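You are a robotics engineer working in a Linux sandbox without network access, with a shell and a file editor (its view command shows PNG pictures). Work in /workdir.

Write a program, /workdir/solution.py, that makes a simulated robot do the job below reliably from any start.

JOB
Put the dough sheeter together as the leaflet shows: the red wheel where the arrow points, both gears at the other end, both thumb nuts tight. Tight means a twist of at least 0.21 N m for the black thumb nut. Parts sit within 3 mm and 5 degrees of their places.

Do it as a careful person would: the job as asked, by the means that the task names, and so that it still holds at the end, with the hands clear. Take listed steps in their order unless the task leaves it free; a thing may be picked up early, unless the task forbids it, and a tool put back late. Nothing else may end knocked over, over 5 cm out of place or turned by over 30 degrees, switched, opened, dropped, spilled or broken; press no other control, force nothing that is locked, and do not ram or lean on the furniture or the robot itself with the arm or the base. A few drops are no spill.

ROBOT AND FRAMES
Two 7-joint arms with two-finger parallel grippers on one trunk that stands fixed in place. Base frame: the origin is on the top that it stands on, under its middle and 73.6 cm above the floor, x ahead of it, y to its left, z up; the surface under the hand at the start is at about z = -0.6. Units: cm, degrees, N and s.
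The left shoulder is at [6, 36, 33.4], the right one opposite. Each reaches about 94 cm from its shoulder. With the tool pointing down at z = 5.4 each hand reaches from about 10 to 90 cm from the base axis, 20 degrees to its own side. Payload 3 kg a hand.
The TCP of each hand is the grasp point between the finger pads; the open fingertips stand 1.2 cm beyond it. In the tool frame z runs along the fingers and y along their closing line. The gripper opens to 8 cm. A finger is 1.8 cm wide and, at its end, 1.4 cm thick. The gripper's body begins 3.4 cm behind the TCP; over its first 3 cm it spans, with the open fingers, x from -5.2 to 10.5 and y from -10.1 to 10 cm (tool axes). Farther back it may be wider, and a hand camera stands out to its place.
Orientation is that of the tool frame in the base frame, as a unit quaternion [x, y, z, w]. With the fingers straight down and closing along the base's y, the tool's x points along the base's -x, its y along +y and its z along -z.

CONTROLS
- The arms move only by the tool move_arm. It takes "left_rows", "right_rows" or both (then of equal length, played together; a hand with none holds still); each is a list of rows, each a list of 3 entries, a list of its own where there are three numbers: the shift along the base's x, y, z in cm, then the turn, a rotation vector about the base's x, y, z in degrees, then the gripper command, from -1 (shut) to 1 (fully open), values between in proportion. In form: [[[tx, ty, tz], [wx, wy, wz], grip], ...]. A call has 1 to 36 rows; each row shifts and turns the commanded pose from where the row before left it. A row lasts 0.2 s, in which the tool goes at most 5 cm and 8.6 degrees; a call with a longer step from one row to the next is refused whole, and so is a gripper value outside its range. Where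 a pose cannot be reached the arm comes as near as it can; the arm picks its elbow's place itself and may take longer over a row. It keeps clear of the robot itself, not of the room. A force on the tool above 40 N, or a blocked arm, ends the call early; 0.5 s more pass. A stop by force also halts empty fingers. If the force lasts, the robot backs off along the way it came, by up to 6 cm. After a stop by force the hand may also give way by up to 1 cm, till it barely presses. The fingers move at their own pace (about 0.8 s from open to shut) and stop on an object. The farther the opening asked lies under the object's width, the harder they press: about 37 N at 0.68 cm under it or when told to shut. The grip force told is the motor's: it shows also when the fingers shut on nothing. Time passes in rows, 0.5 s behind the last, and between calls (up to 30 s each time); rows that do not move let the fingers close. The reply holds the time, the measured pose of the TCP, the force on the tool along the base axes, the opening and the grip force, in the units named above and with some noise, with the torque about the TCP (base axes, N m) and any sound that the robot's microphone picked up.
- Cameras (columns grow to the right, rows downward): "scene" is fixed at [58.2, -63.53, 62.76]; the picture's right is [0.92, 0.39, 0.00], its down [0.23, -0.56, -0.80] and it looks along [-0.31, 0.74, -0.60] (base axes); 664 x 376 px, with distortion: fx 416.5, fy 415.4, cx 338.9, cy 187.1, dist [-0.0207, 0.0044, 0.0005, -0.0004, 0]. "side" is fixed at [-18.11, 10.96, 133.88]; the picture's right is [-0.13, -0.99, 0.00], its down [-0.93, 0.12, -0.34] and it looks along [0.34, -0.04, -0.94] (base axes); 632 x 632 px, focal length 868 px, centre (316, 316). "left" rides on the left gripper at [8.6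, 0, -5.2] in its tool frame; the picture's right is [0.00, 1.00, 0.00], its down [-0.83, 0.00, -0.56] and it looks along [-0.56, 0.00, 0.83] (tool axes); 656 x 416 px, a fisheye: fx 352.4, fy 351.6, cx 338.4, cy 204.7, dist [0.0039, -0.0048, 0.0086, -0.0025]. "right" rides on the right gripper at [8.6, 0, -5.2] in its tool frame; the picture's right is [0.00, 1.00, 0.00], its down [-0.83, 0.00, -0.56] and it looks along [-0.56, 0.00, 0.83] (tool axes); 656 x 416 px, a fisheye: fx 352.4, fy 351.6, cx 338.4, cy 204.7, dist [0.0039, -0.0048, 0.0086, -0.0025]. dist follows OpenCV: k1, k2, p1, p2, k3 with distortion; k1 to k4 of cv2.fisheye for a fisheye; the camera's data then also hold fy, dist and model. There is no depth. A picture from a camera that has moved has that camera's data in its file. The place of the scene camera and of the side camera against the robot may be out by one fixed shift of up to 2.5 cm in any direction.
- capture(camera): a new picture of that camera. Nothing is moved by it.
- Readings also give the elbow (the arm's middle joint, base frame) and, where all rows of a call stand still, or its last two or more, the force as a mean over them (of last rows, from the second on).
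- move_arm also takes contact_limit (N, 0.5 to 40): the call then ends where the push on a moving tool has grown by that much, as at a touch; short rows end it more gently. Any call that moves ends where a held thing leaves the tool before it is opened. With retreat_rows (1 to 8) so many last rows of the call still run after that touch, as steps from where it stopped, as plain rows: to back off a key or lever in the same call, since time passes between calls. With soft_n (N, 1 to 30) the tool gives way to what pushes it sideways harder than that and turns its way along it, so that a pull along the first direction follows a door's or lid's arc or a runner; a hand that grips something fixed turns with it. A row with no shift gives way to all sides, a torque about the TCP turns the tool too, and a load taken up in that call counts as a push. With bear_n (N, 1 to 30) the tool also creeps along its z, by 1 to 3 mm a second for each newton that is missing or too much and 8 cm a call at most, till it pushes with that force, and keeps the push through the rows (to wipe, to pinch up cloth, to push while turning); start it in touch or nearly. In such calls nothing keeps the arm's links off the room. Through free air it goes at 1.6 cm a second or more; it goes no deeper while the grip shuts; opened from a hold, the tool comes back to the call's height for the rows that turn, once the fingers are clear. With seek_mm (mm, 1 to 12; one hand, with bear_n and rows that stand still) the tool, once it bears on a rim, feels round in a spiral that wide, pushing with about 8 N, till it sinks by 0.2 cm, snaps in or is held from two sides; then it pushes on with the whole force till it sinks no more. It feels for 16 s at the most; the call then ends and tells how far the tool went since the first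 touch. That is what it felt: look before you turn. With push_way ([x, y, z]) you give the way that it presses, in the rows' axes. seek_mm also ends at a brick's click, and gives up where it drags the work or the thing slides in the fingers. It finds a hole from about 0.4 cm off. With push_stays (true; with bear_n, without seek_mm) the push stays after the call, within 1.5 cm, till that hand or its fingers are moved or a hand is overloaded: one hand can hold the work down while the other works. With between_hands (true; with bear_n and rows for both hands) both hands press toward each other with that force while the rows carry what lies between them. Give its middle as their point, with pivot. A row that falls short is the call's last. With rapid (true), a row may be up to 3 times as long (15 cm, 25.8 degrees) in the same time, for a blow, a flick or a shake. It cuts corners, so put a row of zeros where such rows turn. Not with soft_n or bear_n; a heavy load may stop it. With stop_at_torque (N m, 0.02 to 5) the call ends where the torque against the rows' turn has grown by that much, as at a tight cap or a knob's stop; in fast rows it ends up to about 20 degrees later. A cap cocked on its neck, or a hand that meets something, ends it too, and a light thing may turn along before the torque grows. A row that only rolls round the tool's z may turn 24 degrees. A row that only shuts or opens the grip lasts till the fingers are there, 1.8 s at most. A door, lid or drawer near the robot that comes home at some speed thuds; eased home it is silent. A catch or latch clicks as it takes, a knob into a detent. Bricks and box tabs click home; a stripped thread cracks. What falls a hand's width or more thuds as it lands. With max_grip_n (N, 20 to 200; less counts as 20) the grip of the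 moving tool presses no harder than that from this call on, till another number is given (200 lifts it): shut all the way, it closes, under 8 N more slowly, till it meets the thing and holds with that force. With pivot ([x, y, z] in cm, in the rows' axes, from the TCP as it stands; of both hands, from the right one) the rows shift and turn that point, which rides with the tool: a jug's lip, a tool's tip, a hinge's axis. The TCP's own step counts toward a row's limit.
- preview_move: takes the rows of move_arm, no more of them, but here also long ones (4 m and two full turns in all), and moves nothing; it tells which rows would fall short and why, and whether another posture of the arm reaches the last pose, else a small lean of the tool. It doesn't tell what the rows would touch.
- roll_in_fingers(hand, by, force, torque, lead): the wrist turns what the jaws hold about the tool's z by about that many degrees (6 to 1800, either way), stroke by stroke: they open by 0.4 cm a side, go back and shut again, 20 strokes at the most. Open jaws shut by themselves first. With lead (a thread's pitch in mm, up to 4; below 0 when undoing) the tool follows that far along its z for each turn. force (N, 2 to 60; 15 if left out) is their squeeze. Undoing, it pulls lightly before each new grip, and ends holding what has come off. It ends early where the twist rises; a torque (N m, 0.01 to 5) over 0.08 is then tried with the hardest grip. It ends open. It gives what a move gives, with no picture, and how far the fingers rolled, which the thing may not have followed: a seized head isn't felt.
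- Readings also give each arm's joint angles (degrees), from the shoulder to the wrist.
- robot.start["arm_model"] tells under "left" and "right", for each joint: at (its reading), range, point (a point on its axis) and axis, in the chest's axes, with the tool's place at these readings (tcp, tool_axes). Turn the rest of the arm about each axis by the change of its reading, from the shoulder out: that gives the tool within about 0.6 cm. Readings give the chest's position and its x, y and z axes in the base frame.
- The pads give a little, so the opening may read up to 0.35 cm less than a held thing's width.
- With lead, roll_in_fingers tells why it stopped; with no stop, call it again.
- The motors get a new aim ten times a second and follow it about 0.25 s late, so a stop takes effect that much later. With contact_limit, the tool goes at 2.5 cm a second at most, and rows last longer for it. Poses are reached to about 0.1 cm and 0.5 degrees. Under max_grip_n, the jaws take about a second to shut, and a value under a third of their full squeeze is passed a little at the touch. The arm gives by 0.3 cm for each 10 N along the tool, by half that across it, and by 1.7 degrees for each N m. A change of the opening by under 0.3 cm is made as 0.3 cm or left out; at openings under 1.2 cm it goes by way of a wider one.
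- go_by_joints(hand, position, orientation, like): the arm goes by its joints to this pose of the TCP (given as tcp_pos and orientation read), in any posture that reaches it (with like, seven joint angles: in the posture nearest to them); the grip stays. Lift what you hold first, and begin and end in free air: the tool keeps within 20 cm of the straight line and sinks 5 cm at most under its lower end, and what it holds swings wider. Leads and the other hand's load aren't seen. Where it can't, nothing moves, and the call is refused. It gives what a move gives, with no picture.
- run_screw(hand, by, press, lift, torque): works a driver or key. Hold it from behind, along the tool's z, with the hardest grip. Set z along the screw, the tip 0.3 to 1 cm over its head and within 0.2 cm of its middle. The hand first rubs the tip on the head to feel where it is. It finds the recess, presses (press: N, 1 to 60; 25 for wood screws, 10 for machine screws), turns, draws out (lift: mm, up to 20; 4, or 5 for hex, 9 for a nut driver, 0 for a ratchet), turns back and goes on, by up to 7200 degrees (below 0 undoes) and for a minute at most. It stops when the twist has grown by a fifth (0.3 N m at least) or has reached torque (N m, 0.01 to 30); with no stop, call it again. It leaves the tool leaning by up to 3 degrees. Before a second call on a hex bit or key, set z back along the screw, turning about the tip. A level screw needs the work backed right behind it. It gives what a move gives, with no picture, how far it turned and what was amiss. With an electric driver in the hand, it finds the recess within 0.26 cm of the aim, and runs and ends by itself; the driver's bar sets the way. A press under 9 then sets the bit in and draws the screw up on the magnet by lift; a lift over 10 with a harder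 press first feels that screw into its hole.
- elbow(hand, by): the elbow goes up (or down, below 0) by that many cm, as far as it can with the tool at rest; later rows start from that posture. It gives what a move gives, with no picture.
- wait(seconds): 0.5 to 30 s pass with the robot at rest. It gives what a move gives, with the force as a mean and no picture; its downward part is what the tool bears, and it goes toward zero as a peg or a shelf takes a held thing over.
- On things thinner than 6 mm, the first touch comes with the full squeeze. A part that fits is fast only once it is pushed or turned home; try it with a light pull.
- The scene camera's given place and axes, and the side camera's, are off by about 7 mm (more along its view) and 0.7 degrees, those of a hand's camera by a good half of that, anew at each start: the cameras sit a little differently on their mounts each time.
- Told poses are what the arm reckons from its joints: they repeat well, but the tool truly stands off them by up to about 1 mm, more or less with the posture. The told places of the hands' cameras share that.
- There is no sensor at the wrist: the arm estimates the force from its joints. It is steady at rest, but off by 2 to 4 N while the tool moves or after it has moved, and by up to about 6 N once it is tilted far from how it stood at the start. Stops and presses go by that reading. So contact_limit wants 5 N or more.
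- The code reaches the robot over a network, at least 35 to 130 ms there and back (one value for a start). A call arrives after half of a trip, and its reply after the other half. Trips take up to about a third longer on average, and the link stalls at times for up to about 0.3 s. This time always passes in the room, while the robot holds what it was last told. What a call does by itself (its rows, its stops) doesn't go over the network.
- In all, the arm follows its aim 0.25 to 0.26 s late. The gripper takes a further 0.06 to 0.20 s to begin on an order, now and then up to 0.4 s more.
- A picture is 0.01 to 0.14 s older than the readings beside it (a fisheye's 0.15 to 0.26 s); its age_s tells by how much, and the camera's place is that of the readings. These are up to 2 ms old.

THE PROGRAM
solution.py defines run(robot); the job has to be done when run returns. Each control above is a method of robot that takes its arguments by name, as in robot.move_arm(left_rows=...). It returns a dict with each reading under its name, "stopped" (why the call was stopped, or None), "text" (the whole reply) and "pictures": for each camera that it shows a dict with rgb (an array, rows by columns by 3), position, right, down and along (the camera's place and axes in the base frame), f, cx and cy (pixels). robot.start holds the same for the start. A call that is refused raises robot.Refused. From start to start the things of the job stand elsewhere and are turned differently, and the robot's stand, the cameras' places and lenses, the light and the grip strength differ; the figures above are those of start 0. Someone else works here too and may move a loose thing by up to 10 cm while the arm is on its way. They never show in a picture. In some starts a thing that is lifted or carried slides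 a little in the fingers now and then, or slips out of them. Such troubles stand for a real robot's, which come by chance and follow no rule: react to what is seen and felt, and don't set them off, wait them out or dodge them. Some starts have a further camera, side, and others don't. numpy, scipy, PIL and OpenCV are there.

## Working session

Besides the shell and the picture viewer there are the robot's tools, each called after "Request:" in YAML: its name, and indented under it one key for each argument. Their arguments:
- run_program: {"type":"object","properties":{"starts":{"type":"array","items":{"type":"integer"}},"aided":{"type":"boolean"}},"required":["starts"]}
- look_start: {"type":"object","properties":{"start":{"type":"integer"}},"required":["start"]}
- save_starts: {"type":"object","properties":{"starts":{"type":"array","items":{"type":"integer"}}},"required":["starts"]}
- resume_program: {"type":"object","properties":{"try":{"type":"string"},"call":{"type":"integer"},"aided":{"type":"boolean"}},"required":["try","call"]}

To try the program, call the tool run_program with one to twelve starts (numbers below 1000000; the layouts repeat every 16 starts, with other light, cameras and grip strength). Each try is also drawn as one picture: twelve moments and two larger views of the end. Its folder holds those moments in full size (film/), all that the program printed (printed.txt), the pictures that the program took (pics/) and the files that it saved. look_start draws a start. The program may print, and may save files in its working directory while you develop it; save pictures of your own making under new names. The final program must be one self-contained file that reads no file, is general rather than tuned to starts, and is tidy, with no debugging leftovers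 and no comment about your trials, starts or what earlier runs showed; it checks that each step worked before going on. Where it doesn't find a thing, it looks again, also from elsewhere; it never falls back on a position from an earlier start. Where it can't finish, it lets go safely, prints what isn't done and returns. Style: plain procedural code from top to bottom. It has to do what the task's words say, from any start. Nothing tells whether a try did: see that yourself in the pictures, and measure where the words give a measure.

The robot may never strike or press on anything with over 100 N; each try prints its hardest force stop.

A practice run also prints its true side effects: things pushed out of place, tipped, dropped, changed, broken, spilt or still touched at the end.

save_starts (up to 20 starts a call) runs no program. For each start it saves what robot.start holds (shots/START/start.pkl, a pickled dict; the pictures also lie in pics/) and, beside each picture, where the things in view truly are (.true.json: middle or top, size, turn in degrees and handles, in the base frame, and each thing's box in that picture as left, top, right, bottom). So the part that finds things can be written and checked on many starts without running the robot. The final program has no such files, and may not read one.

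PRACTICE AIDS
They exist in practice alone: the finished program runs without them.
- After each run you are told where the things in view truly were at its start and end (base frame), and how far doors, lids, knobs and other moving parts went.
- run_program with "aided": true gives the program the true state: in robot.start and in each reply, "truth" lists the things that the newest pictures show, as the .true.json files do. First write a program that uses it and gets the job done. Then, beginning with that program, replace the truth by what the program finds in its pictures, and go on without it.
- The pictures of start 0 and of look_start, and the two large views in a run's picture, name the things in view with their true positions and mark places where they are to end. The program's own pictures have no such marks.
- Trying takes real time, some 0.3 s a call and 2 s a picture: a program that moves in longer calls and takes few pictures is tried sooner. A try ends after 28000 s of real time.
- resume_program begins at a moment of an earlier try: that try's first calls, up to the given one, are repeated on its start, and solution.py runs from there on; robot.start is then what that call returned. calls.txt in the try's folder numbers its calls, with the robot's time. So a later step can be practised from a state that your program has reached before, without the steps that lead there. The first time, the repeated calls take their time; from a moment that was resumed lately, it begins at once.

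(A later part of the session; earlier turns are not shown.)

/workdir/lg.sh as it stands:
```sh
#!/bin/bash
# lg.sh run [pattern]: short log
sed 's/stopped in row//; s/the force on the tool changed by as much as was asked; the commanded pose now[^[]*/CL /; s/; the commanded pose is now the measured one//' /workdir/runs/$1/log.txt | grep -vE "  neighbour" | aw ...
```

View /workdir/v/a.png

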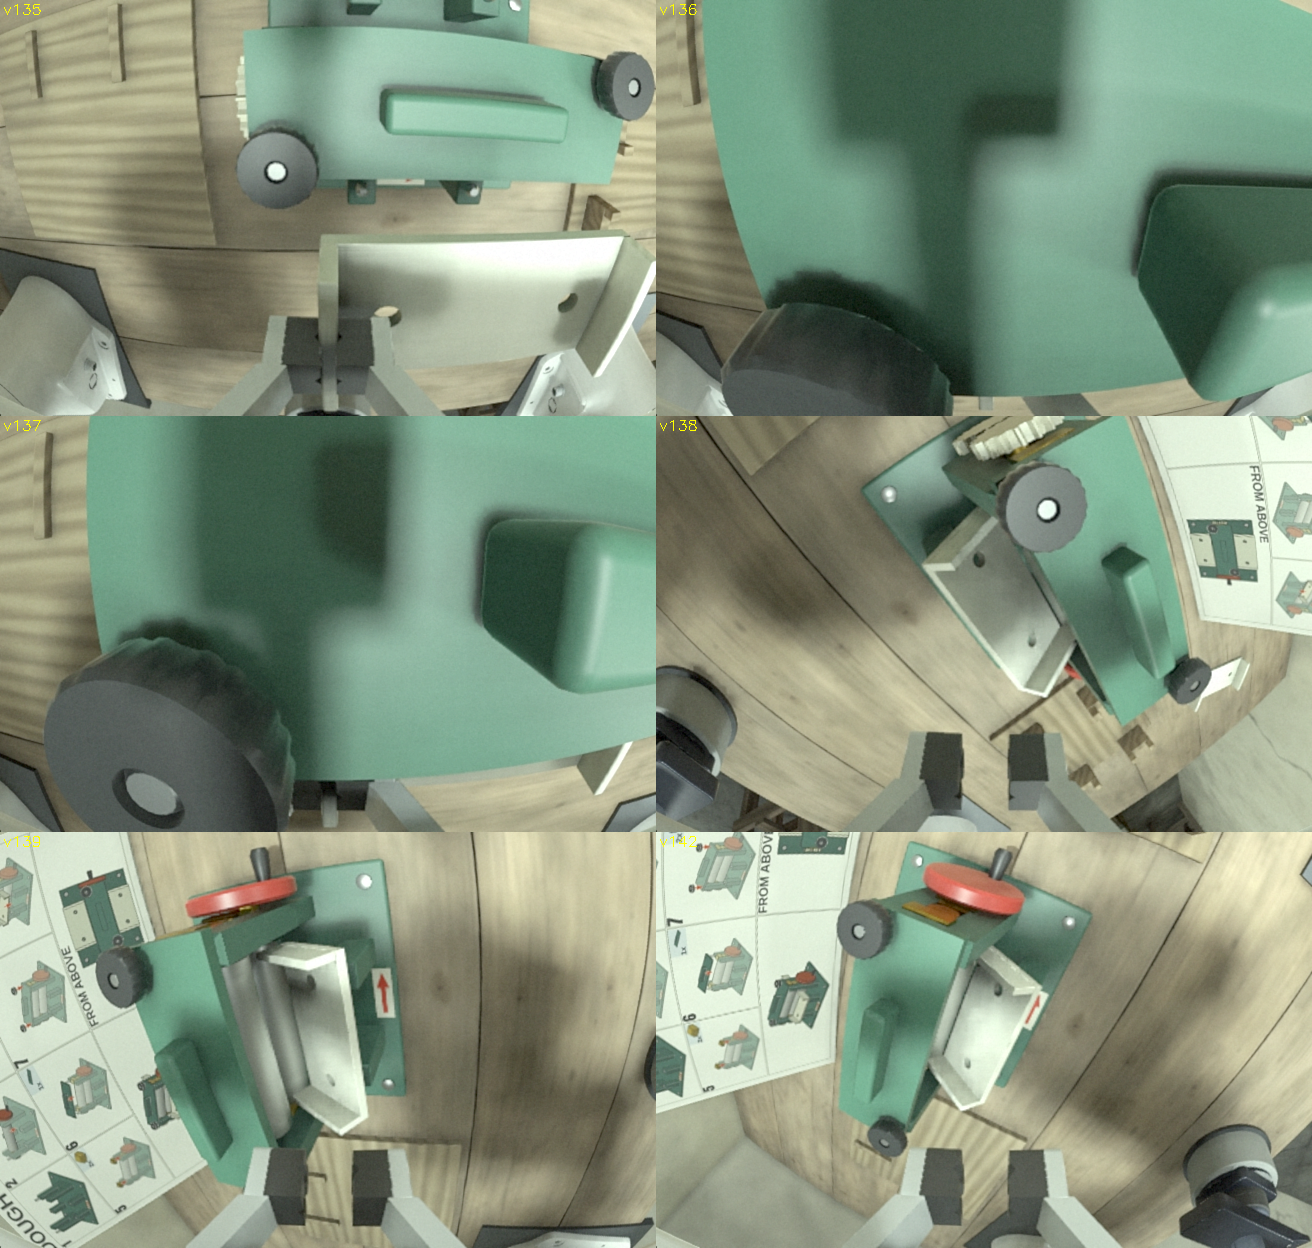

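```bash
cd /workdir && cat src/c_edges.py
```

```text
# ---------------------------------------------------------------- cameras and edge fitting

def project(lens, points):
    """Pixels of points given in the axes of a fisheye camera."""
    radius = np.maximum(np.hypot(points[..., 0], points[..., 1]), 1e-9)
    angle = np.arctan2(radius, points[..., 2])
    square = angle * angle
    k = lens['dist']
    spread = angle * (1 + square * (k[0] + square * (k[1] + square * (k[2] + square * k[3])))) / radius
    return points[..., :2] * spread[..., None] * lens['f'] + lens['centre']


def pixel_rays(lens, pixels):
    """Unit rays, in the camera's axes, through pixels."""
    flat = (np.asarray(pixels, float) - lens['centre']) / lens['f']
    spread = np.maximum(np.linalg.norm(flat, axis=-1), 1e-9)
    angle, k = spread, lens['dist']
    for _ in range(4):
        square = angle * angle
        angle = spread / (1 + square * (k[0] + square * (k[1] + square * (k[2] + square * k[3]))))
    return np.concatenate([flat * (np.sin(angle) / spread)[..., None], np.cos(angle)[..., None]], -1)


def inside_distance(solids, points):
    """Signed distance from each point to the nearest of the solids."""
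    solids = solids[solids[:, 0] != HOLE]
    offset = np.abs(points[:, None, :] - solids[:, 1:4])
    over = offset - solids[:, 4:7]
    over[..., :2] += np.minimum(solids[:, 7:9], 0)
    for kind, (first, second) in ((ROD_X, (1, 2)), (ROD_Z, (0, 1))):
        rods = solids[:, 0] == kind
        if rods.any():
            radial = np.hypot(offset[:, rods, first], offset[:, rods, second])
            over[:, rods, first] = radial - solids[rods, 4 + first]
            over[:, rods, second] = -1e3
    outside = np.sqrt((np.maximum(over, 0) ** 2).sum(-1))
    return (outside + np.minimum(over.max(-1), 0)).min(1)


def hidden(solids, eye, points, shrink=0.04):
    """Which points the solids hide from an eye, all in the solids' own axes."""
    solids = solids[solids[:, 0] != HOLE]
    start = eye - solids[:, 1:4]
    way = (points - eye)[:, None, :] + 1e-9
    half = solids[:, 4:7] - shrink
    half[:, :2] -= np.maximum(solids[:, 7:9], 0)
    first, second = (-half - start) / way, (half - start) / way
    enter, leave = np.minimum(first, second).max(-1), np.maximum(first, second).min(-1)
    for kind, across in ((ROD_X, [1, 2]), (ROD_Z, [0, 1])):
        rods = solids[:, 0] == kind
        if rods.any():
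            origin, direction = start[rods][:, across], way[:, :, across]
            a = (direction ** 2).sum(-1)
            b = (direction * origin).sum(-1)
            root = b * b - a * ((origin ** 2).sum(-1) - half[rods, across[0]] ** 2)
            reach = np.sqrt(np.maximum(root, 0))
            enter[:, rods] = np.maximum(enter[:, rods], (-b - reach) / a)
            leave[:, rods] = np.where(root > 0, np.minimum(leave[:, rods], (-b + reach) / a), -1)
    return ((enter < leave) & (enter < 1) & (leave > 0)).any(1)


def solid_points(solids, owner, spots):
    """Points given as shares of their solids' half sizes."""
    half = solids[owner, 4:7].copy()
    half[:, :2] -= solids[owner, 7:9] * (spots[:, 2:3] + 1) / 2
    return solids[owner, 1:4] + half * spots


def crease_spots(solids, spacing):
    """Samples of the sharp edges: owning solid, spot, and a second spot further along the edge."""
    rows = []
    for index, solid in enumerate(solids):
        if solid[0] == BOX:
            for axis in range(3):
                count = max(2, int(round(2 * solid[4 + axis] / spacing)))
                for first in (-1, 1):
                    for second in (-1, 1):
                        for share in (np.arange(count) + 0.5) / count * 2 - 1:
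                            spot = np.roll([share, first, second], axis)
                            rows.append([index, *spot, *(spot + 0.01 * np.eye(3)[axis])])
        else:
            axis = 0 if solid[0] == ROD_X else 2
            count = max(12, int(2 * np.pi * solid[5] / spacing))
            for end in (-1, 1):
                for angle in np.arange(count) * 2 * np.pi / count:
                    rows.append([index, *np.roll([end, np.cos(angle), np.sin(angle)], axis),
                                 *np.roll([end, np.cos(angle + 0.01), np.sin(angle + 0.01)], axis)])
    rows = np.array(rows)
    owner, spots, ahead = rows[:, 0].astype(int), rows[:, 1:4], rows[:, 4:7]
    points = solid_points(solids, owner, spots)
    along = unit(solid_points(solids, owner, ahead) - points)
    side = unit(np.cross(along, np.where(np.abs(along[:, 2:3]) > 0.9, X, Z) + 1e-6))
    side = np.where((solids[owner, :1] == ROD_X), X, side)
    other = np.cross(along, side)
    filled = sum(inside_distance(solids, points + 0.03 * (a * side + b * other)) < 0
                 for a in (-1, 1) for b in (-1, 1))
    bevel = ((solids[owner, 7:9] != 0) & (np.abs(spots[:, :2]) == 1)).any(1)
    sharp = (filled % 2 == 1) | bevel | (solids[owner, 0] == HOLE)
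    return owner[sharp], spots[sharp], ahead[sharp]


def outline_spots(model, eye):
    """The sharp edges plus the flanks of the round solids as an eye sees them."""
    solids = model['solids']
    if 'creases' not in model:
        model['creases'] = crease_spots(solids, model['spacing'])
    owner, spots, ahead = ([part] for part in model['creases'])
    for index in np.flatnonzero((solids[:, 0] == ROD_X) | (solids[:, 0] == ROD_Z)):
        axis = 0 if solids[index, 0] == ROD_X else 2
        _, a, b = np.roll(eye - solids[index, 1:4], -axis)
        count = int(round(2 * solids[index, 4 + axis] / model['spacing']))
        if count == 0 or np.hypot(a, b) <= solids[index, 5]:
            continue
        shares = (np.arange(count) + 0.5) / count * 2 - 1
        for sign in (-1, 1):
            angle = np.arctan2(b, a) + sign * np.arccos(solids[index, 5] / np.hypot(a, b))
            flank = np.roll(np.c_[shares, np.tile([np.cos(angle), np.sin(angle)], (count, 1))], axis, 1)
            owner.append(np.full(count, index))
            spots.append(flank)
            ahead.append(flank + 0.01 * np.eye(3)[axis])
    return np.concatenate(owner), np.concatenate(spots), np.concatenate(ahead)


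def visible_edges(view, model, seen, scale, screens):
    """Edge samples that show in a view; seen and the screens' poses are in the camera's axes."""
    solids = model['solids']
    eye = inverse(seen)[:3, 3] / scale
    owner, spots, ahead = outline_spots(model, eye)
    points = solid_points(solids, owner, spots)
    in_camera = apply(seen, points * scale)
    pixels = project(view['lens'], in_camera)
    step = project(view['lens'], apply(seen, solid_points(solids, owner, ahead) * scale)) - pixels
    height, width = view['image'].shape[:2]
    good = (in_camera[:, 2] > 1) & (pixels > 5).all(1) & (pixels < [width - 6, height - 6]).all(1)
    good[good] = ~hidden(solids, eye, points[good] + 0.03 * unit(eye - points[good]))
    good &= (solids[owner, 0] != HOLE) | (spots[:, 2] * (eye[2] - solids[owner, 3]) > 0)
    for screen, screen_seen, screen_scale in screens:
        back = inverse(screen_seen)
        good[good] = ~hidden(screen, back[:3, 3] / screen_scale, apply(back, in_camera[good]) / screen_scale)
    along = unit(step[good])
    return {'points': points[good], 'pixels': pixels[good], 'normal': np.c_[-along[:, 1], along[:, 0]],
            'owner': owner[good], 'spots': spots[good]}


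def sample(image, pixels):
    pixels = pixels.astype(np.float32)
    return cv2.remap(image, pixels[..., 0], pixels[..., 1], cv2.INTER_LINEAR, borderMode=cv2.BORDER_REPLICATE)


def edge_candidates(view, edges, reach):
    """For each sample the offsets along its normal of the strongest colour steps, with their strengths."""
    steps = np.arange(-reach - 1.5, reach + 1.6, 0.5)
    normal = edges['normal']
    along = np.c_[normal[:, 1], -normal[:, 0]]
    line = edges['pixels'][:, None] + steps[None, :, None] * normal[:, None]
    profile = sum(sample(view['image'], line + side * along[:, None]) for side in (-1.3, 0, 1.3)) / 3
    slope = np.linalg.norm(profile[:, 4:] - profile[:, :-4], axis=-1)
    before, here, after = slope[:, :-2], slope[:, 1:-1], slope[:, 2:]
    peaks = np.where((here >= before) & (here > after), here, 0)
    offsets = steps[3:-3] + 0.25 * (before - after) / np.minimum(before - 2 * here + after, -1e-6)
    best = np.argsort(-peaks, 1)[:, :4]
    rows = np.arange(len(peaks))[:, None]
    strength = np.clip((peaks[rows, best] - view['grain']) / (peaks[rows, best] + 2 * view['grain']), 0, 1)
    return np.where(strength > 0, offsets[rows, best], 1e3), strength


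def fit_edges(sights, place, start, spread, reaches=(8, 5, 3, 2)):
    """Fits models to the edges in pictures.

    sights: (view, model, screens) each. place(values) gives for each sight the model's pose in the
    camera's axes and its scale. start and spread are the prior of the values.
    Returns the values, the share of edges that were found, and the values' covariance.
    """
    start, spread = np.asarray(start, float), np.asarray(spread, float)
    values, share, normal_matrix = start.copy(), 0.0, np.diag(spread ** -2.0)

    def offsets_of(found, at):
        placed = place(at)
        return np.concatenate([
            ((project(sights[index][0]['lens'], apply(placed[index][0], edges['points'] * placed[index][1]))
              - edges['pixels']) * edges['normal']).sum(1) for index, edges in found])

    for reach in reaches:
        found = [(index, visible_edges(view, model, seen, scale, screens))
                 for index, ((view, model, screens), (seen, scale)) in enumerate(zip(sights, place(values)))]
        found = [(index, edges) for index, edges in found if len(edges['points'])]
        if not found:
            return values, 0.0, np.linalg.inv(normal_matrix)
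        candidates = [edge_candidates(sights[index][0], edges, reach) for index, edges in found]
        offsets, strength = (np.concatenate(part) for part in zip(*candidates))
        slope = np.array([offsets_of(found, values + step) / 1e-3 for step in np.eye(len(values)) * 1e-3]).T
        change = np.zeros(len(values))
        for width in np.geomspace(reach * 0.6, max(0.6, reach * 0.2), 6):
            miss = offsets - (slope @ change)[:, None]
            pull = strength * np.exp(-0.5 * (miss / width) ** 2)
            pull = pull / (pull.sum(1, keepdims=True) + 0.15) * strength / max(width, 1.0) ** 2
            weight = pull.sum(1)
            normal_matrix = slope.T @ (slope * weight[:, None]) + np.diag(spread ** -2.0)
            change += np.linalg.solve(normal_matrix,
                                      slope.T @ (pull * miss).sum(1) + (start - values - change) / spread ** 2)
        miss = offsets - (slope @ change)[:, None]
        share = float(np.mean((np.sqrt(strength) * np.exp(-0.5 * (miss / 0.8) ** 2)).max(1)))
        values = values + change
    return values, share, np.linalg.inv(normal_matrix)


def make_view(picture, hand, mount, opening):
    """A hand camera's picture made ready for fitting; tool is the hand's pose when it was taken."""
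    told = pose(picture['position'], np.c_[picture['right'], picture['down'], picture['along']])
    told[:3, :3] = Rotation.from_matrix(told[:3, :3]).as_matrix()
    image = cv2.GaussianBlur(np.log(picture['rgb'].astype(np.float32) + 30), (0, 0), 0.6)
    steps = np.linalg.norm(image[:, 2:] - image[:, :-2], axis=-1)
    lens = {'f': np.array([picture['f'], picture['fy']]), 'dist': np.asarray(picture['dist']),
            'centre': np.array([picture['cx'], picture['cy']])}
    return {'hand': hand, 'rgb': picture['rgb'], 'image': image, 'lens': lens, 'opening': opening,
            'tool': told @ inverse(mount), 'grain': max(0.012, 1.3 * float(np.median(steps)))}
```

```bash
cd /workdir && cat src/f_find.py src/h_parts.py
```

```text
# ---------------------------------------------------------------- colours seen from above

CELL = 0.25
GRID = np.stack(np.meshgrid(np.arange(-10, 85, CELL), np.arange(-75, 90, CELL), indexing='ij'), -1)
FEET = make_thing('feet', pose(), 1.0, model([*ROBOT_FIXED[0][1], *(rod_z(6, a * 36, 14, 40, 6.2) for a in SIGNS)], 1.0))


def tints(rgb):
    """Redness, yellowness and lightness."""
    red, green, blue = np.moveaxis(np.log(rgb.astype(np.float32) + 6), -1, 0)
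    return np.stack([red - green, (red + green) / 2 - blue, (red + green + blue) / 3], -1)


def set_white(job, hand):
    """The grey fingers give a camera's colour cast, and the table the tint of the wood."""
    views = [view for view in job['views'] if view['hand'] == hand]
    fingers = surface_points(finger_solids(views[0]['opening']), 0.3)
    pixels = project(views[0]['lens'], apply(inverse(job['mounts'][hand]), fingers[fingers[:, 2] < -0.5]))
    pixels = pixels[None, pixels[:, 1] < views[0]['rgb'].shape[0] - 4]
    white = np.median([tints(sample(view['rgb'], pixels))[0] for view in views], (0, 1)) * (1, 1, 0)
    seen = np.concatenate([tints(view['rgb'][::8, ::8]).reshape(-1, 3) for view in views]) - white
    job['white'][hand], job['wood'][hand] = white, np.median(seen[(seen[:, 1] > 0.1) & (seen[:, 0] > 0)], 0)


def ramp(values, low, high):
    return np.clip((values - low) / (high - low), 0, 1)


def colour_share(job, view, colour):
    """For each pixel, how well it matches a colour."""
    if 'tints' not in view:
        view['tints'] = np.int16(1000 * (tints(cv2.blur(view['rgb'], (3, 3))) - job['white'][view['hand']]))
    red, yellow, light = (layer * np.float32(0.001) for layer in cv2.split(view['tints']))
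    wood = job['wood'][view['hand']].tolist()
    grey = ramp(yellow, 0.75 * wood[1], 0.35 * wood[1]) * ramp(np.abs(red - 0.01), 0.14, 0.07)
    return {'green': lambda: ramp(red, -0.06, -0.16),
            'red': lambda: ramp(red, 0.4, 0.65),
            'brass': lambda: ramp(yellow - wood[1], 0.15, 0.45) * ramp(red, 0.7, 0.5),
            'white': lambda: grey * ramp(light - wood[2], -0.15, 0.25),
            'black': lambda: grey * ramp(light - wood[2], 0.45, 0.1) * ramp(yellow, -0.2, -0.1),
            'steel': lambda: grey,
            'grain': lambda: np.clip(light - cv2.GaussianBlur(light, (0, 0), 4), -0.04, 0.04),
            'wood': lambda: ramp(yellow + red, 0, 1.2 * (wood[0] + wood[1]))}[colour]()


def blot(mask, view, points):
    """Blanks the outline of points given in the camera's axes."""
    points = points[points[:, 2] > 0.3 * np.linalg.norm(points, axis=1)]
    if len(points):
        cv2.fillConvexPoly(mask, cv2.convexHull(project(view['lens'], points).astype(np.int32)), 0)


def clear_pixels(job, view, things):
    """Where a picture shows neither the robot nor one of the things; the flat bases of the stands stay clear."""
    mask = np.ones(view['rgb'].shape[:2], np.float32)
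    mask[[0, -1]] = mask[:, [0, -1]] = 0
    back = inverse(camera_of(job, view))
    groups = [(view['tool'], finger_solids(view['opening']), 1)] + [(view['tool'] @ at, solids, 1) for at, solids in HAND_BODY[:1]]
    feet = FEET['model']['solids']
    groups += [(pose(), feet[feet[:, 3] > 0], 1), (*ROBOT_FIXED[1], 1)]
    groups += [(thing['pose'], thing['model']['solids'][1 if thing['kind'] in STANDS else 0:], thing['scale'])
               for thing in things]
    for at, solids, scale in groups:
        for solid in solids[solids[:, 0] != HOLE]:
            blot(mask, view, apply(back @ at, scale * solid_hull(solid)))
    return cv2.erode(mask, np.ones((5, 5), np.uint8))


def solid_hull(solid):
    angle = np.linspace(0, 2 * np.pi, 16, endpoint=False)
    ring = np.c_[np.cos(angle), np.sin(angle)]
    ring = ring / np.abs(ring).max(1, keepdims=True) if solid[0] == BOX else ring
    spots = np.concatenate([np.c_[ring, np.full(16, end)] for end in (-1, 0, 1)])
    return solid[1:4] + solid[4:7] * np.roll(spots, 1 if solid[0] == ROD_X else 0, 1)


def from_above(job, views, colours, height, things):
    """Maps of the colours on a level plane, from all views that see it past the things."""
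    cells = np.dstack([GRID[::4, ::4], np.full(GRID[::4, ::4].shape[:2], height)])
    rows, columns = (np.indices(GRID.shape[:2]) / 4).astype(np.float32)
    total, weights = 0, 0.02
    for view in views:
        points = apply(inverse(camera_of(job, view)), cells)
        span = np.linalg.norm(points, axis=-1)
        worth = (30 / np.maximum(span, 30)) ** 2 * ((camera_of(job, view)[2, 3] - height) / span) ** 3
        coarse = np.dstack([project(view['lens'], points), worth]).astype(np.float32)
        fine = cv2.remap(coarse, columns, rows, cv2.INTER_LINEAR, borderMode=cv2.BORDER_REPLICATE)
        weight = sample(clear_pixels(job, view, things), fine) * fine[..., 2]
        total = total + np.array([sample(colour_share(job, view, colour), fine) for colour in colours]) * weight
        weights = weights + weight
    return dict(zip(colours, total / weights))


def map_peaks(maps, patches, yaws, count, apart, region=True):
    """The best places for a pattern of patches: (colour, x, half length, half width, weight of the rim) each."""
    reach = int(max(abs(x) + length + width for _, x, length, width, _ in patches) / CELL) + 6
    spots = np.moveaxis(np.indices((2 * reach + 1,) * 2) - reach, 0, -1) * CELL
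    best, turned = np.full(GRID.shape[:2], -1.0), np.zeros(GRID.shape[:2])
    for yaw in yaws:
        local, kernels = spots @ turn(Z, yaw)[:2, :2], {}
        for colour, x, length, width, rim_weight in patches:
            out = (np.abs(local - (x, 0)) - (length, width)).max(-1)
            inside, rim = out < 0, (out > 0.4) & (out < 1.4)
            kernels[colour] = kernels.get(colour, 0) + inside / inside.sum() - rim_weight * rim / rim.sum()
        score = sum(cv2.filter2D(maps[colour], -1, kernels[colour]) for colour in kernels) / len(patches)
        turned[score > best], best = yaw, np.maximum(best, score)
    best, peaks = best * region, []
    for _ in range(count):
        cell = np.unravel_index(best.argmax(), best.shape)
        peaks.append((best[cell], GRID[cell], turned[cell]))
        best[np.linalg.norm(GRID - GRID[cell], axis=-1) < apart] = -1
    return peaks


# ---------------------------------------------------------------- fitting things to pictures


def edge_maps(view):
    """How near each pixel is to a colour step, for eight directions of the step."""
    if 'edges' not in view:
        across, down = (cv2.Sobel(view['image'], -1, *order) / 4 for order in ((1, 0), (0, 1)))
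        xx, yy, xy = (across * across).sum(-1), (down * down).sum(-1), (across * down).sum(-1)
        slope = np.sqrt(xx + yy)
        strength = np.clip((slope - view['grain']) / (slope + 4 * view['grain']), 0, 1)
        doubled = np.arctan2(2 * xy, xx - yy)
        layers = [strength * np.maximum(np.cos(doubled - index * np.pi / 4), 0) ** 2 for index in range(8)]
        view['edges'] = np.array([255 * cv2.GaussianBlur(cv2.dilate(layer, np.ones((3, 3), np.uint8)), (0, 0), 1.2)
                                  for layer in layers], np.uint8)
    return view['edges']


def screens_in(job, view, things):
    """What may hide a thing in a view: the fingers and the given things."""
    back = inverse(camera_of(job, view))
    return ([(finger_solids(view['opening']) + np.r_[0, 0, 0, 0, 0.15, 0.15, 0.15, 0, 0], back @ view['tool'], 1)]
            + [(thing['model']['solids'], back @ thing['pose'], thing['scale']) for thing in things])


def screening(job, view, thing):
    """The known things, and the robot's feet, that lie near the line of sight to a thing."""
    eye = camera_of(job, view)[:3, 3]
    line = np.linspace(eye, thing['pose'][:3, 3], 30)
    size = np.linalg.norm(model_points(thing['model']), axis=1).max() + 1
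    return [other for other in job['things'] + [FEET] if other is not thing and other['kind'] != 'board' and
            inside_distance(other['model']['solids'], apply(inverse(other['pose']), line) / other['scale']).min() < size]


def best_views(job, views, thing, count):
    """The views that show most of a thing, from differing sides."""
    worth, ways = [], []
    for view in views:
        camera = camera_of(job, view)
        way = camera[:3, 3] - thing['pose'][:3, 3]
        screens = screens_in(job, view, screening(job, view, thing))
        seen = visible_edges(view, thing['model'], inverse(camera) @ thing['pose'], thing['scale'], screens)
        worth.append(len(seen['points']) ** 2 / max(np.linalg.norm(way), 18))
        ways.append(unit(way))
    worth, ways, chosen = np.array(worth), np.array(ways), []
    floor = 0.06 * worth.max()
    while len(chosen) < count and worth.max() > floor:
        chosen.append(worth.argmax())
        worth *= np.clip(np.linalg.norm(ways - ways[chosen[-1]], axis=1) * 2 + 0.3, 0, 1)
        worth[chosen] = 0
    return [views[index] for index in chosen]


def best_poses(job, views, thing, poses, span, count):
    """Of the poses, each shifted within a span, those whose outlines lie best on the pictures' edges."""
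    shifts = np.stack(np.meshgrid(*[np.linspace(-half, half, 2 * int(np.ceil(half / 0.25)) + 1) for half in span]),
                      -1).reshape(-1, 3)
    total, samples = np.zeros((len(poses), len(shifts))), np.full((len(poses), 1), 10.0)
    for view in views:
        back, maps = inverse(camera_of(job, view)), edge_maps(view)
        screens = screens_in(job, view, screening(job, view, thing))
        for index, at in enumerate(poses):
            edges = visible_edges(view, thing['model'], back @ at, thing['scale'], screens)
            some = slice(None, None, 1 + len(edges['points']) // 120)
            points = apply(back @ at, edges['points'][some] * thing['scale'])
            pixels, normal = edges['pixels'][some], edges['normal'][some]
            slope = np.stack([project(view['lens'], points + way) - pixels for way in back[:3, :3].T], -1)
            column, row = np.moveaxis(np.rint(pixels[..., None] + slope @ shifts.T).astype(int), 1, 0)
            layer = np.rint(np.arctan2(normal[:, 1], normal[:, 0]) * 8 / np.pi).astype(int) % 8
            total[index] += maps[layer[:, None], row.clip(0, maps.shape[1] - 1), column.clip(0, maps.shape[2] - 1)].sum(0)
            samples[index] += len(points)
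    score = total / samples
    return [shifted(poses[index], shifts[score[index].argmax()]) for index in np.argsort(-score.max(1))[:count]]


def fit_thing(job, views, thing, at, spread=(1, 1, 1, 15, 15, 15), reaches=(6, 4, 3, 2), about=None):
    """A thing's pose that fits the views, from a first guess, and the share of its edges that were found.

    spread tells how far the guess may be off along and about the axes of the pose about, or the base's.
    """
    about = pose(at[:3, 3]) if about is None else about
    backs, rest = [inverse(camera_of(job, view)) @ about for view in views], inverse(about) @ at
    sights = [(view, thing['model'], screens_in(job, view, screening(job, view, thing))) for view in views]
    values, share, _ = fit_edges(sights, lambda six: [(back @ nudge(six) @ rest, thing['scale']) for back in backs],
                                 np.zeros(6), spread, reaches)
    return about @ nudge(values) @ rest, share


def calibrate(job, views, reaches):
    """Fits the frame's pose and size, and how the cameras truly sit on the hands."""
    frame = job['frame']
    start = frame['pose']
    told = job['told mounts']
    before = [np.r_[off[:3, 3], rotation_vector(off[:3, :3])]
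              for off in (inverse(told[hand]) @ job['mounts'][hand] for hand in HANDS)]

    def unpack(values):
        mounts = {hand: told[hand] @ nudge(before[side] + values[7 + 6 * side:13 + 6 * side])
                  for side, hand in enumerate(HANDS)}
        return start @ nudge(values[:6]), frame['scale'] + values[6] / 10, mounts

    def place(values):
        at, scale, mounts = unpack(values)
        return [(inverse(view['tool'] @ mounts[view['hand']]) @ at, scale) for view in views]

    sights = [(view, frame['model'], screens_in(job, view, [])) for view in views]
    spread = [1, 1, 1, 0.1, 0.1, 3, 0.4] + [0.15, 0.15, 0.3, 0.3, 0.3, 0.3] * 2
    values, share, _ = fit_edges(sights, place, np.zeros(19), spread, reaches)
    frame['pose'], frame['scale'], job['mounts'] = unpack(values)
    return share


# ---------------------------------------------------------------- finding the loose parts

def leanings(tilts, count):
    return [turn(turn(Z, 360 * index / count)[:, 0], tilt) for tilt in tilts for index in range(count if tilt % 180 else 1)]


def spun(axes, yaws):
    return [turn(Z, yaw) @ one for one in axes for yaw in yaws]


# For each kind: how many there are, its colour patches as seen from above and their heights over the table,
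# the level of the patches in the model, how far its seeds may be off, and the attitudes it may lie in.
ROLLER_PATCHES = [('steel', 0, 5.5, 1.4, 0.4), ('brass', 7.4, 0.9, 0.7, 0), ('brass', -7.4, 0.9, 0.7, 0)]
ROLLER_ATTITUDES = spun([turn(Y, pitch) for pitch in range(-20, 21, 5)], (-4, 0, 4))
KINDS = {
    'wheel roller': {'count': 1, 'seeds': 3, 'sure': 0.36, 'patches': ROLLER_PATCHES + [('red', 9.3, 0.5, 2.4, 0)] * 2, 'heights': (3, 5),
                     'level': 0, 'span': (1, 1, 1.25), 'yaws': range(0, 360, 6), 'attitudes': ROLLER_ATTITUDES},
    'plain roller': {'count': 1, 'seeds': 3, 'sure': 0.36, 'patches': ROLLER_PATCHES + [('white', -9.1, 0.4, 1.6, 0)], 'heights': (2.5, 5),
                     'level': 0, 'span': (1, 1, 1.25), 'yaws': range(0, 360, 6), 'attitudes': ROLLER_ATTITUDES},
    'bridge': {'count': 1, 'seeds': 4, 'sure': 0.48, 'patches': [('green', 0, 8, 2.5, 0.5)], 'heights': (1, 2.5), 'level': 0.5,
               'span': (1, 1, 1.25), 'yaws': range(0, 180, 6),
               'attitudes': spun(leanings((0, 7, 14), 8) + [turn(X, roll) for roll in (90, 140, 220, 270)], (-2, 2))},
    'plate': {'count': 2, 'seeds': 8, 'sure': 0.48, 'patches': [('white', 0, 5, 2.4, 0.7)], 'heights': (1,), 'level': 0.5,
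              'span': (0.75, 0.75, 1.25), 'yaws': range(0, 180, 6),
              'attitudes': spun(leanings((0, 10), 8) + [turn(X, roll) for roll in (90, 180, 270)], (-2, 2))},
    'block': {'count': 4, 'seeds': 12, 'sure': 0.45, 'patches': [('brass', 0, 0.7, 0.7, 0.7)], 'heights': (1.7,), 'level': 0,
              'span': (0.5, 0.5, 0.75), 'yaws': [0],
              'attitudes': spun([np.eye(3), turn(X, 90), turn(Y, 90)], range(0, 180, 15))
              + spun(leanings((28,), 6), range(0, 180, 20))},
    'nut': {'count': 2, 'seeds': 30, 'sure': 0.48, 'patches': [('black', 0, 1.0, 1.0, 0.8)], 'heights': (1.7,), 'level': 0.2,
            'span': (0.5, 0.5, 0.75), 'yaws': [0], 'attitudes': leanings((0, 22, 45, 90, 140, 180), 10)},
}


def colour_match(job, views, thing, at):
    """How well the pictures show a thing's colours at a pose; None where they don't show the place."""
    found = []
    for view in views:
        seen = inverse(camera_of(job, view)) @ at
        screens = screens_in(job, view, screening(job, view, thing))
        for colour, x, length, width, _ in KINDS[thing['kind']]['patches']:
            spots = [(x + a * length, b * width, KINDS[thing['kind']]['level']) for a in (-0.8, -0.3, 0.3, 0.8) for b in (-0.7, 0.7)]
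            points = apply(seen, np.array(spots) * thing['scale'])
            pixels = project(view['lens'], points)
            good = (points[:, 2] > 1) & (pixels > 2).all(1) & (pixels < np.array(view['rgb'].shape[1::-1]) - 3).all(1)
            for solids, screen_seen, scale in screens:
                back = inverse(screen_seen)
                good &= ~hidden(solids, back[:3, 3] / scale, apply(back, points) / scale)
            found.extend(sample(colour_share(job, view, colour), pixels[None])[0, good])
    return np.mean(found) if len(found) >= 5 else None


def pin_down(job, views, thing, poses, span, tries):
    """Searches the poses for the one that fits the views; gives the thing that pose, and returns its worth."""
    best = 0, thing['pose']
    for guess in best_poses(job, views[:4], thing, poses, span, tries):
        at, share = fit_thing(job, views, thing, guess)
        sunk = table_height(job) - thing_points(thing, at)[:, 2].min()
        if sunk > 0.3:
            at, share = fit_thing(job, views, thing, shifted(at, Z * (sunk - 0.1)), (1, 1, 0.001, 0.01, 0.01, 15))
        match = colour_match(job, views, thing, at)
        if match is not None:
            # Shade and glint can spoil the colours, so they count for less where the edges fit well.
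            best = max(best, (share * np.sqrt(max(match, 0.8 * ramp(share, 0.45, 0.6))), at), key=lambda pair: pair[0])
    thing['pose'] = best[1]
    return best[0]


def overlaps(thing, other):
    """Whether a thing's middle lies in or right at another thing."""
    middle = apply(inverse(other['pose']) @ thing['pose'], [Z * KINDS[thing['kind']]['level']]) / other['scale']
    return inside_distance(other['model']['solids'], middle)[0] < (0.4 if other['kind'] in KINDS else -0.5 if other is FEET else -0.2)


def nut_holes(job, views, height, known, region):
    """Seeds for nuts that don't stand out from a dark ground: black discs with a darker middle."""
    maps = from_above(job, views, ['black', 'grain'], table_height(job) + height + 0.5, known)
    radius = np.hypot(*(np.indices((11, 11)) - 5)) * CELL / job['frame']['scale']
    hole, disc = (cells / cells.sum() for cells in (radius < 0.4, (radius > 0.55) & (radius < 1.2)))
    holes = 20 * cv2.filter2D(maps['grain'], -1, disc - hole) * cv2.filter2D(maps['black'], -1, disc) ** 3
    return [(*peak, height) for peak in map_peaks({'holes': holes}, [('holes', 0, 0.1, 0.1, 0)], [0], 5, 2, region)]


def candidates(job, views, kind, region, wanted, lift):
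    """Things of a kind that the views show apart from the known things, on the table or so much over it; the likeliest first."""
    facts, peaks, found = KINDS[kind], [], []
    colours = sorted({patch[0] for patch in facts['patches']})
    known = [thing for thing in lying_things(job) if not lift or thing['kind'] == kind]
    for height in np.add(facts['heights'], lift):
        maps = from_above(job, views, colours, table_height(job) + height, known)
        peaks += [(*peak, height) for peak in map_peaks(maps, facts['patches'], facts['yaws'], facts['seeds'], 3, region)]
    if kind == 'nut':
        peaks += [peak for height in (1, 2) for peak in nut_holes(job, views, height + lift, known, region)]
    for strength, place, yaw, height in sorted(peaks, key=lambda peak: -peak[0]):
        sure = [thing for thing in found if thing['worth'] > facts['sure']]
        if len(sure) >= wanted or strength < 0.1:
            break
        at = pose((*place, table_height(job) + height - facts['level']), turn(Z, yaw))
        thing = make_thing(kind, at, job['frame']['scale'])
        near = best_views(job, views, thing, 6)
        if near and not any(overlaps(thing, other) for other in sure + [FEET]):
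            poses = [at @ pose(axes=axes) for axes in facts['attitudes']]
            worth = pin_down(job, near, thing, poses, facts['span'], 3)
            witnesses = sum(colour_match(job, [view], thing, thing['pose']) is not None for view in near)
            thing['worth'] = worth * min(1, 0.4 + strength) * min(1, 0.25 + 0.2 * witnesses)
            thing['witnesses'] = witnesses
            thing['strength'] = strength
            found.append(thing)
    kept = []
    for thing in sorted(found, key=lambda thing: -thing['worth']):
        if thing['worth'] > 0.25 and not any(overlaps(thing, other) for other in kept + lying_things(job) + [FEET]):
            kept.append(thing)
    return kept
```

```bash
cd /workdir && for d in runs/026_* runs/021_*; do echo $d $(grep -E "\] frame v" $d/log.txt | awk '{for(i=1;i<=NF;i++) if($i=="frame"){ if($(i+2)<0.33) printf "%s:%s ",$(i+1),$(i+2)}}') "| doubtful:" $(grep -A1 "seat doubtful" $d/log.txt | grep -E "seat v" | sed 's/^\[[^]]*\] seat//' | tr -s ' ' | tr '\n' ';'); done
```

```text
runs/026_start13 v035:0.0 v168:0.0 v175:0.0 v187:0.0 | doubtful: v066 0.38 [-0.07 0.15 0.1 ] [ 0.02 -0.18 -0.6 ]; v097 0.27 [ 0.42 -0.12 -0.51] [ 1.37 15.18 -0.56]; v187 0.0 [-0. -0. -0.] [ 0. -0. -0.];
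runs/026_start16 v250:0.0 v261:0.0 | doubtful: v080 0.43 [-0. -0.01 0.18] [-0.01 -7.16 0.32]; v100 0.49 [ 0.02 -0.01 0.04] [ 0.01 -4.35 0.04]; v140 0.65 [-0.16 0.01 0.07] [ -0.25 -33.64 1.23]; v160 0.44 [-0.01 -0.02 0.46] [ 0.02 -1.58 0.22]; v250 0.87 [ 0.35 0. -0.12] [ 0. -1.15 -0. ];
runs/026_start18 v149:0.0 v161:0.0 | doubtful: v045 0.25 [ 0.34 -0.04 -0.08] [-10.61 0.08 -3.85]; v149 0.84 [-0.03 0. 0.86] [ 0. -0.55 -0. ];
runs/026_start21 v127:0.0 | doubtful: v127 0.0 [ 0. 0. -0.] [-0. -0. -0.];
runs/026_start22 v032:0.0 v033:0.3 v141:0.0 | doubtful:
runs/026_start24 v095:0.0 v096:0.0 v140:0.0 v159:0.0 v173:0.0 | doubtful: v115 0.57 [-0.2 -0.01 0.11] [ 0.25 -0.46 0.01]; v140 0.52 [ 0.06 0.01 -0.02] [ -0.06 -25.66 -0.13]; v146 0.52 [ 0.56 -0. 0.36] [-0.23 -1.22 -0.09]; v147 0.52 [-0.32 -0.03 0.05] [-0.29 -2.19 -0.09]; v173 0.0 [ 0. -0. -0.] [-0. 0. -0.];
runs/026_start25 v035:0.0 v036:0.0 v042:0.0 v043:0.0 v054:0.0 v055:0.0 v061:0.0 v219:0.0 v226:0.0 v238:0.0 v245:0.0 v257:0.0 v264:0.0 v276:0.0 v283:0.0 | doubtful: v034 0.42 [-0.25 -0.19 -0.37] [-0.05 -1.54 1.09]; v053 0.71 [-0.04 -0.15 -0.42] [-0.09 -1.31 0.29]; v061 0.73 [0.05 0. 0.02] [ 0.01 -0.81 -0.19]; v072 0.49 [-0.05 -0.1 -0.34] [0.02 0.17 0.16]; v219 0.89 [ 0.41 -0. 0.02] [ 0. 0.15 -0. ]; v225 0.71 [-0.38 -0.01 -0.08] [-0.62 0.43 0.31]; v226 0.0 [ 0. 0. -0.] [ 0. -0. -0.]; v238 0.88 [ 0.33 -0. -0.16] [-0. 2.38 0. ]; v245 0.0 [-0. 0. -0.] [ 0. 0. -0.]; v257 0.9 [ 0.38 -0. -0.04] [-0. -0.35 0. ]; v263 0.72 [-0.35 -0.01 0.02] [-0.42 0.33 0.26]; v264 0.89 [ 0.37 -0. -0.06] [-0. -0.56 0. ]; v276 0.9 [ 0.4 -0. -0. ] [-0. -0.04 0. ]; v282 0.72 [-0.36 -0.01 -0.03] [-0.44 0.23 0.18]; v283 0.0 [-0. 0. -0.] [ 0. -0. -0.];
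runs/026_start26 v162:0.0 v201:0.0 | doubtful:
runs/026_start28 v136:0.0 v318:0.13 v319:0.0 v345:0.0 | doubtful: v136 0.71 [-0. 0. 0.4] [ 0. -9.01 -0. ]; v319 0.51 [-0.61 -0.06 0.82] [-3.07 -9.18 5.6 ]; v325 0.47 [-0.08 -0. 0.02] [ 4.1 -25.6 -4.29];
runs/026_start4 v108:0.0 v149:0.0 | doubtful: v037 0.33 [ 0.08 -0.21 0.86] [-0.15 24.72 -3.39];
runs/021_start0 v145:0.0 v164:0.0 v174:0.0 | doubtful: v035 0.34 [ 0.65 0.05 -0.47] [-1.96 -1.42 11.58]; v041 0.44 [0.01 0. 0.1 ] [0.04 2.85 0.15]; v145 0.57 [-0.44 -0. -0.09] [-0.22 -0.98 0.1 ]; v164 0.67 [-0.26 0.02 -0.06] [-0.14 -1.1 -0.39]; v174 0.46 [ 0.09 -0. 0.58] [ 0.34 -23.63 -0.26];
runs/021_start1 v149:0.0 v159:0.0 | doubtful: v036 0.45 [-0.12 -0. 0.3 ] [-0. -0.7 -0.45]; v113 0.6 [-0.01 -0.01 0.63] [-0.11 0.08 -0.11]; v149 0.0 [-0. 0. 0.] [-0. -0. 0.]; v159 0.0 [0. 0. 0.] [-0. 0. -0.];
runs/021_start11 v039:0.0 v145:0.0 | doubtful: v143 0.61 [-0.13 -0.07 0.78] [ 0.01 -0.06 -0.4 ]; v145 0.59 [-0.37 -0. 0.08] [-0. 1.15 0. ];
runs/021_start13 v136:0.0 | doubtful: v036 0.55 [-0.15 -0. 0.23] [ 0.01 -0.91 -0.43]; v101 0.53 [0.01 0.01 0.63] [ 0.07 -0.48 0.06]; v136 0.0 [-0. -0. -0.] [-0. -0. -0.];
runs/021_start14 v031:0.0 | doubtful: v031 0.55 [-0.03 0.01 0.14] [-0.01 -2.23 -0.4 ];
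runs/021_start15 v096:0.0 v131:0.0 v141:0.0 | doubtful:
runs/021_start2 v156:0.0 v175:0.0 | doubtful: v156 0.73 [ 0.05 -0. 0.97] [ 0. 0.97 -0. ];
runs/021_start3 v088:0.0 v126:0.0 v136:0.0 | doubtful: v087 0.62 [0.06 0.03 1.23] [ 1.44 -0.51 -0.1 ];
runs/021_start4 v047:0.0 v048:0.16 | doubtful: v036 0.31 [-0.34 -0.12 1.22] [-0.04 25.51 -1.69];
runs/021_start7 v145:0.0 | doubtful: v062 0.6 [0.01 0. 0.27] [-0.03 0.88 0.26]; v092 0.6 [-0.02 0.03 0.66] [ 0.69 -0.15 0.03]; v145 0.83 [-0.02 0. 0.87] [ 0. -0.34 -0. ];
```

```bash
cd /workdir && ./lg.sh 026_start4 '!|checkpoint|plan|sound|rolled|twists|drag|laid' 230; grep -n -i "force" runs/026_start4/calls.txt | cut -c1-200 | head -3
```

```text
[ 292   63] == checkpoint 1 step 0 clock 127.6 MB 324
[ 330   86] dragging 0.74 [277.    8.7  -4.7   0.1   1. ] [-5.08 -1.29  0.02]
[ 349   86]   ! creep glide left  5 (left hand): CL [30.14 -0.81  4.04] off [-0.01 -0.06  0.75] 0.2 F [-1.2, 0.9, 0.6] w 7.99
[ 350   86] drag touch [-0.01 -0.06  0.25] [-1.2, 0.9, 0.6] v026
[ 351   86] drag pressed [-0.01 -0.08  0.2 ] [-2.5, 2.2, 5.6]
[ 356   86] dragged [-5.14 -1.4   0.21] [2.7, 2.7, 3.8] v027
[ 359   86] == checkpoint 2 step 0 clock 196.3 MB 324
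[ 371   90] plan block right shift 8.1 tilt 20 [ 0.   -0.29  0.8 ] 4.2 16.5 0
[ 402   90] laid [ 46.   -17.     0.37] [ 0.03 -0.01 -0.11]
[ 404   90] == checkpoint 3 step 0 clock 250.9 MB 324
[ 427  104] plan block right shift -1.5 tilt 9 [-0.12  0.46  1.13] 6.3 9.0 0
[ 461  105] laid [18.    9.    0.37] [ 0.07 -0.05 -0.25]
[ 464  105] == checkpoint 4 step 0 clock 309.9 MB 324
[ 469  108] == checkpoint 5 step 0 clock 313.3 MB 324
[ 478  109] plan wheel roller right exact 12.4 tilt 18 [1.46 0.   0.  ] 5.1 7.5 2.4
[ 519  110]   ! push_home glide right  11 (right hand): CL [36.14 -2.89  4.59] off [0.03 0.01 0.26] 0.3 F [0.7, 0.2, -4.2] w 3.89
[ 528  110] == checkpoint 6 step 1 clock 384.8 MB 324
[ 536  112] plan block left exact 8.9 tilt 10 [ 0.   -0.15  0.84] 3.4 7.5 0
[ 580  113] == checkpoint 7 step 2 clock 444.2 MB 324
[ 590  116] plan block right exact 21.1 tilt 30 [ 0.   -0.81  0.51] 4.2 10.5 0
[ 638  116] == checkpoint 8 step 3 clock 505.2 MB 324
[ 645  118] plan plain roller right exact 3.6 tilt 5 [0. 0. 0.] 5.9 7.5 0
[ 691  119] == checkpoint 9 step 4 clock 564.1 MB 324
[ 698  120] plan block right exact 6.6 tilt 0 [0.   0.   1.15] 4.2 7.5 0
[ 741  121] == checkpoint 10 step 5 clock 616.9 MB 324
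[ 749  123] plan block right exact 6.3 tilt 0 [0.   0.   1.15] 4.2 9.0 0
[ 795  123] == checkpoint 11 step 6 clock 674.6 MB 324
[ 803  125] plan bridge right exact 4.7 tilt 0 [-0.   0.   2.6] 3.3 7.5 0
[ 813  126] == checkpoint 12 step 6 clock 698.4 MB 324
[ 822  128] plan bridge right exact 7.4 tilt 0 [1.75 0.   2.6 ] 3.3 7.5 0
[ 860  129] == checkpoint 13 step 7 clock 751.0 MB 324
[ 870  130] plan nut left exact 5.0 tilt 0 [0.   0.   0.84] 4.8 7.5 0
[ 900  130]   ! start_thread glide left  11 (left hand): CL [33.42  5.33 15.09] off [0.01 0.02 0.08] 0.4 F [-2.0, 0.5, 0.6] w 2.89
[ 955  130] rolled 720.0 None v120 0.43 0.52 [-0.05 -0.01  0.34] [  36.7   -3.    11.7  154.8    2.2   27.3 -150.8]
[ 999  130] rolled 720.0 None v121 0.09 0.53 [-0.06  0.    0.06] [  31.7   -2.1   16.8  154.     0.1   28.4 -149.5]
[1027  130]   ! put_in run_down left the force on the tool passed its limit at 50 N (the readings are from after the stop); the commanded pose is n [32.03  4.92 14.48] off [0. 0. 0.] 0.0 F [0.6, -0.8, -1.1] w 6.36
[1028  130] rolled 390.0 the force on the tool passed its limit at 50 N (the readings are from after the stop) v122 0 0.49 [0.06 0.03 0.01] [  29.9   -3.    20.5  154.9    2.6   28.5 -101.1]
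[1049  130]   ! tighten glide left  1 (left hand): the force on the tool passed its limit at 70 N (the readings are from after the  [31.06  5.31 14.41] off [-0.97  0.39 -0.07] 1.0 F [-3.9, 0.3, 0.7] w 0.0
[1056  130] twists 0.09 [ 0.    0.09  0.07  0.14  0.11  0.14  0.35  0.06 -0.05 -0.24 -0.18  0.09  0.17  0.33  0.    0.01  0.07  0.02  0.14 -0.11  0.04  0.01 -0.01 -0.02]
[1123  131]   ! put_in run_down left the twist at the wrist rose to the torque asked for [33.4   5.35 14.39] off [0. 0. 0.] 0.0 F [0.2, -0.5, -1.5] w 4.44
[1124  131] rolled 395.0 the twist at the wrist rose to the torque asked for v123 0 0.48 [ 0.03  0.01 -0.02] [ 26.   -2.1  22.5 154.1   1.6  28.  -16.9]
[1131  131] twists 0.01 [0.3  0.52 0.66 0.55]
[1139  131] == checkpoint 14 step 8 clock 1062.8 MB 324
[1152  133] plan nut right shift 16.8 tilt 30 [-0.5   0.    0.96] 4.8 12.0 0
[1187  134]   ! creep glide right  10 (right hand): CL [17.87  5.92  0.91] off [0.03 0.06 0.12] 0.2 F [0.6, 2.5, 0.6] w 2.85
[1187  134] laid [18.    5.    0.03] [ 0.03  0.06 -0.18]
[1190  134] == checkpoint 15 step 8 clock 1129.7 MB 324
[1196  135] plan nut right exact 4.9 tilt 0 [0.   0.   0.84] 4.8 7.5 0
[1231  136]   ! start_thread glide right  12 (right hand): CL [38.47 -8.45 15.12] off [0.03 0.12 0.21] 0.3 F [-0.2, 2.2, 0.6] w 2.85
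[1289  136] rolled 720.0 None v138 0.38 0.51 [ 0.03 -0.08  0.36] [ 19.5  -0.2  20.6 151.1   0.9  29.4  58. ]
[1333  136] rolled 720.0 None v139 0.11 0.47 [ 0.01 -0.03  0.1 ] [ 20.    0.   20.2 151.9   0.3  27.3  58.5]
[1392  136] rolled 484.0 None v140 0 0.53 [ 0.06 -0.03 -0.06] [ 19.8   0.   20.2 151.8   1.7  27.9 -24.1]
[1405  136] twists 0.21 [0.24 0.32 0.35 0.43 0.31 0.58 0.37]
[1414  136] == checkpoint 16 step 9 clock 1375.3 MB 324
[1423  138] plan plate left exact 7.1 tilt 10 [5.27 0.16 2.44] 2.5 7.5 0
[1464  139] == checkpoint 17 step 10 clock 1435.6 MB 324
[1473  139] plan plate right exact 7.1 tilt 10 [ 5.27 -0.16  2.44] 2.5 7.5 0
```

```bash
cd /workdir; grep -n "roll_in" runs/026_start4/calls.txt | cut -c1-250; ls runs/026_start4/film
```

```text
438:438 861.5 s roll_in_fingers
442:442 915.4 s roll_in_fingers
447:447 950.5 s roll_in_fingers
482:482 1045.8 s roll_in_fingers
563:563 1236.3 s roll_in_fingers
570:570 1292.6 s roll_in_fingers
576:576 1355.5 s roll_in_fingers
00_0s.png
01_40s.png
02_85s.png
03_183s.png
04_254s.png
05_368s.png
06_462s.png
07_637s.png
08_915s.png
09_1163s.png
10_1427s.png
11_1534s.png
```

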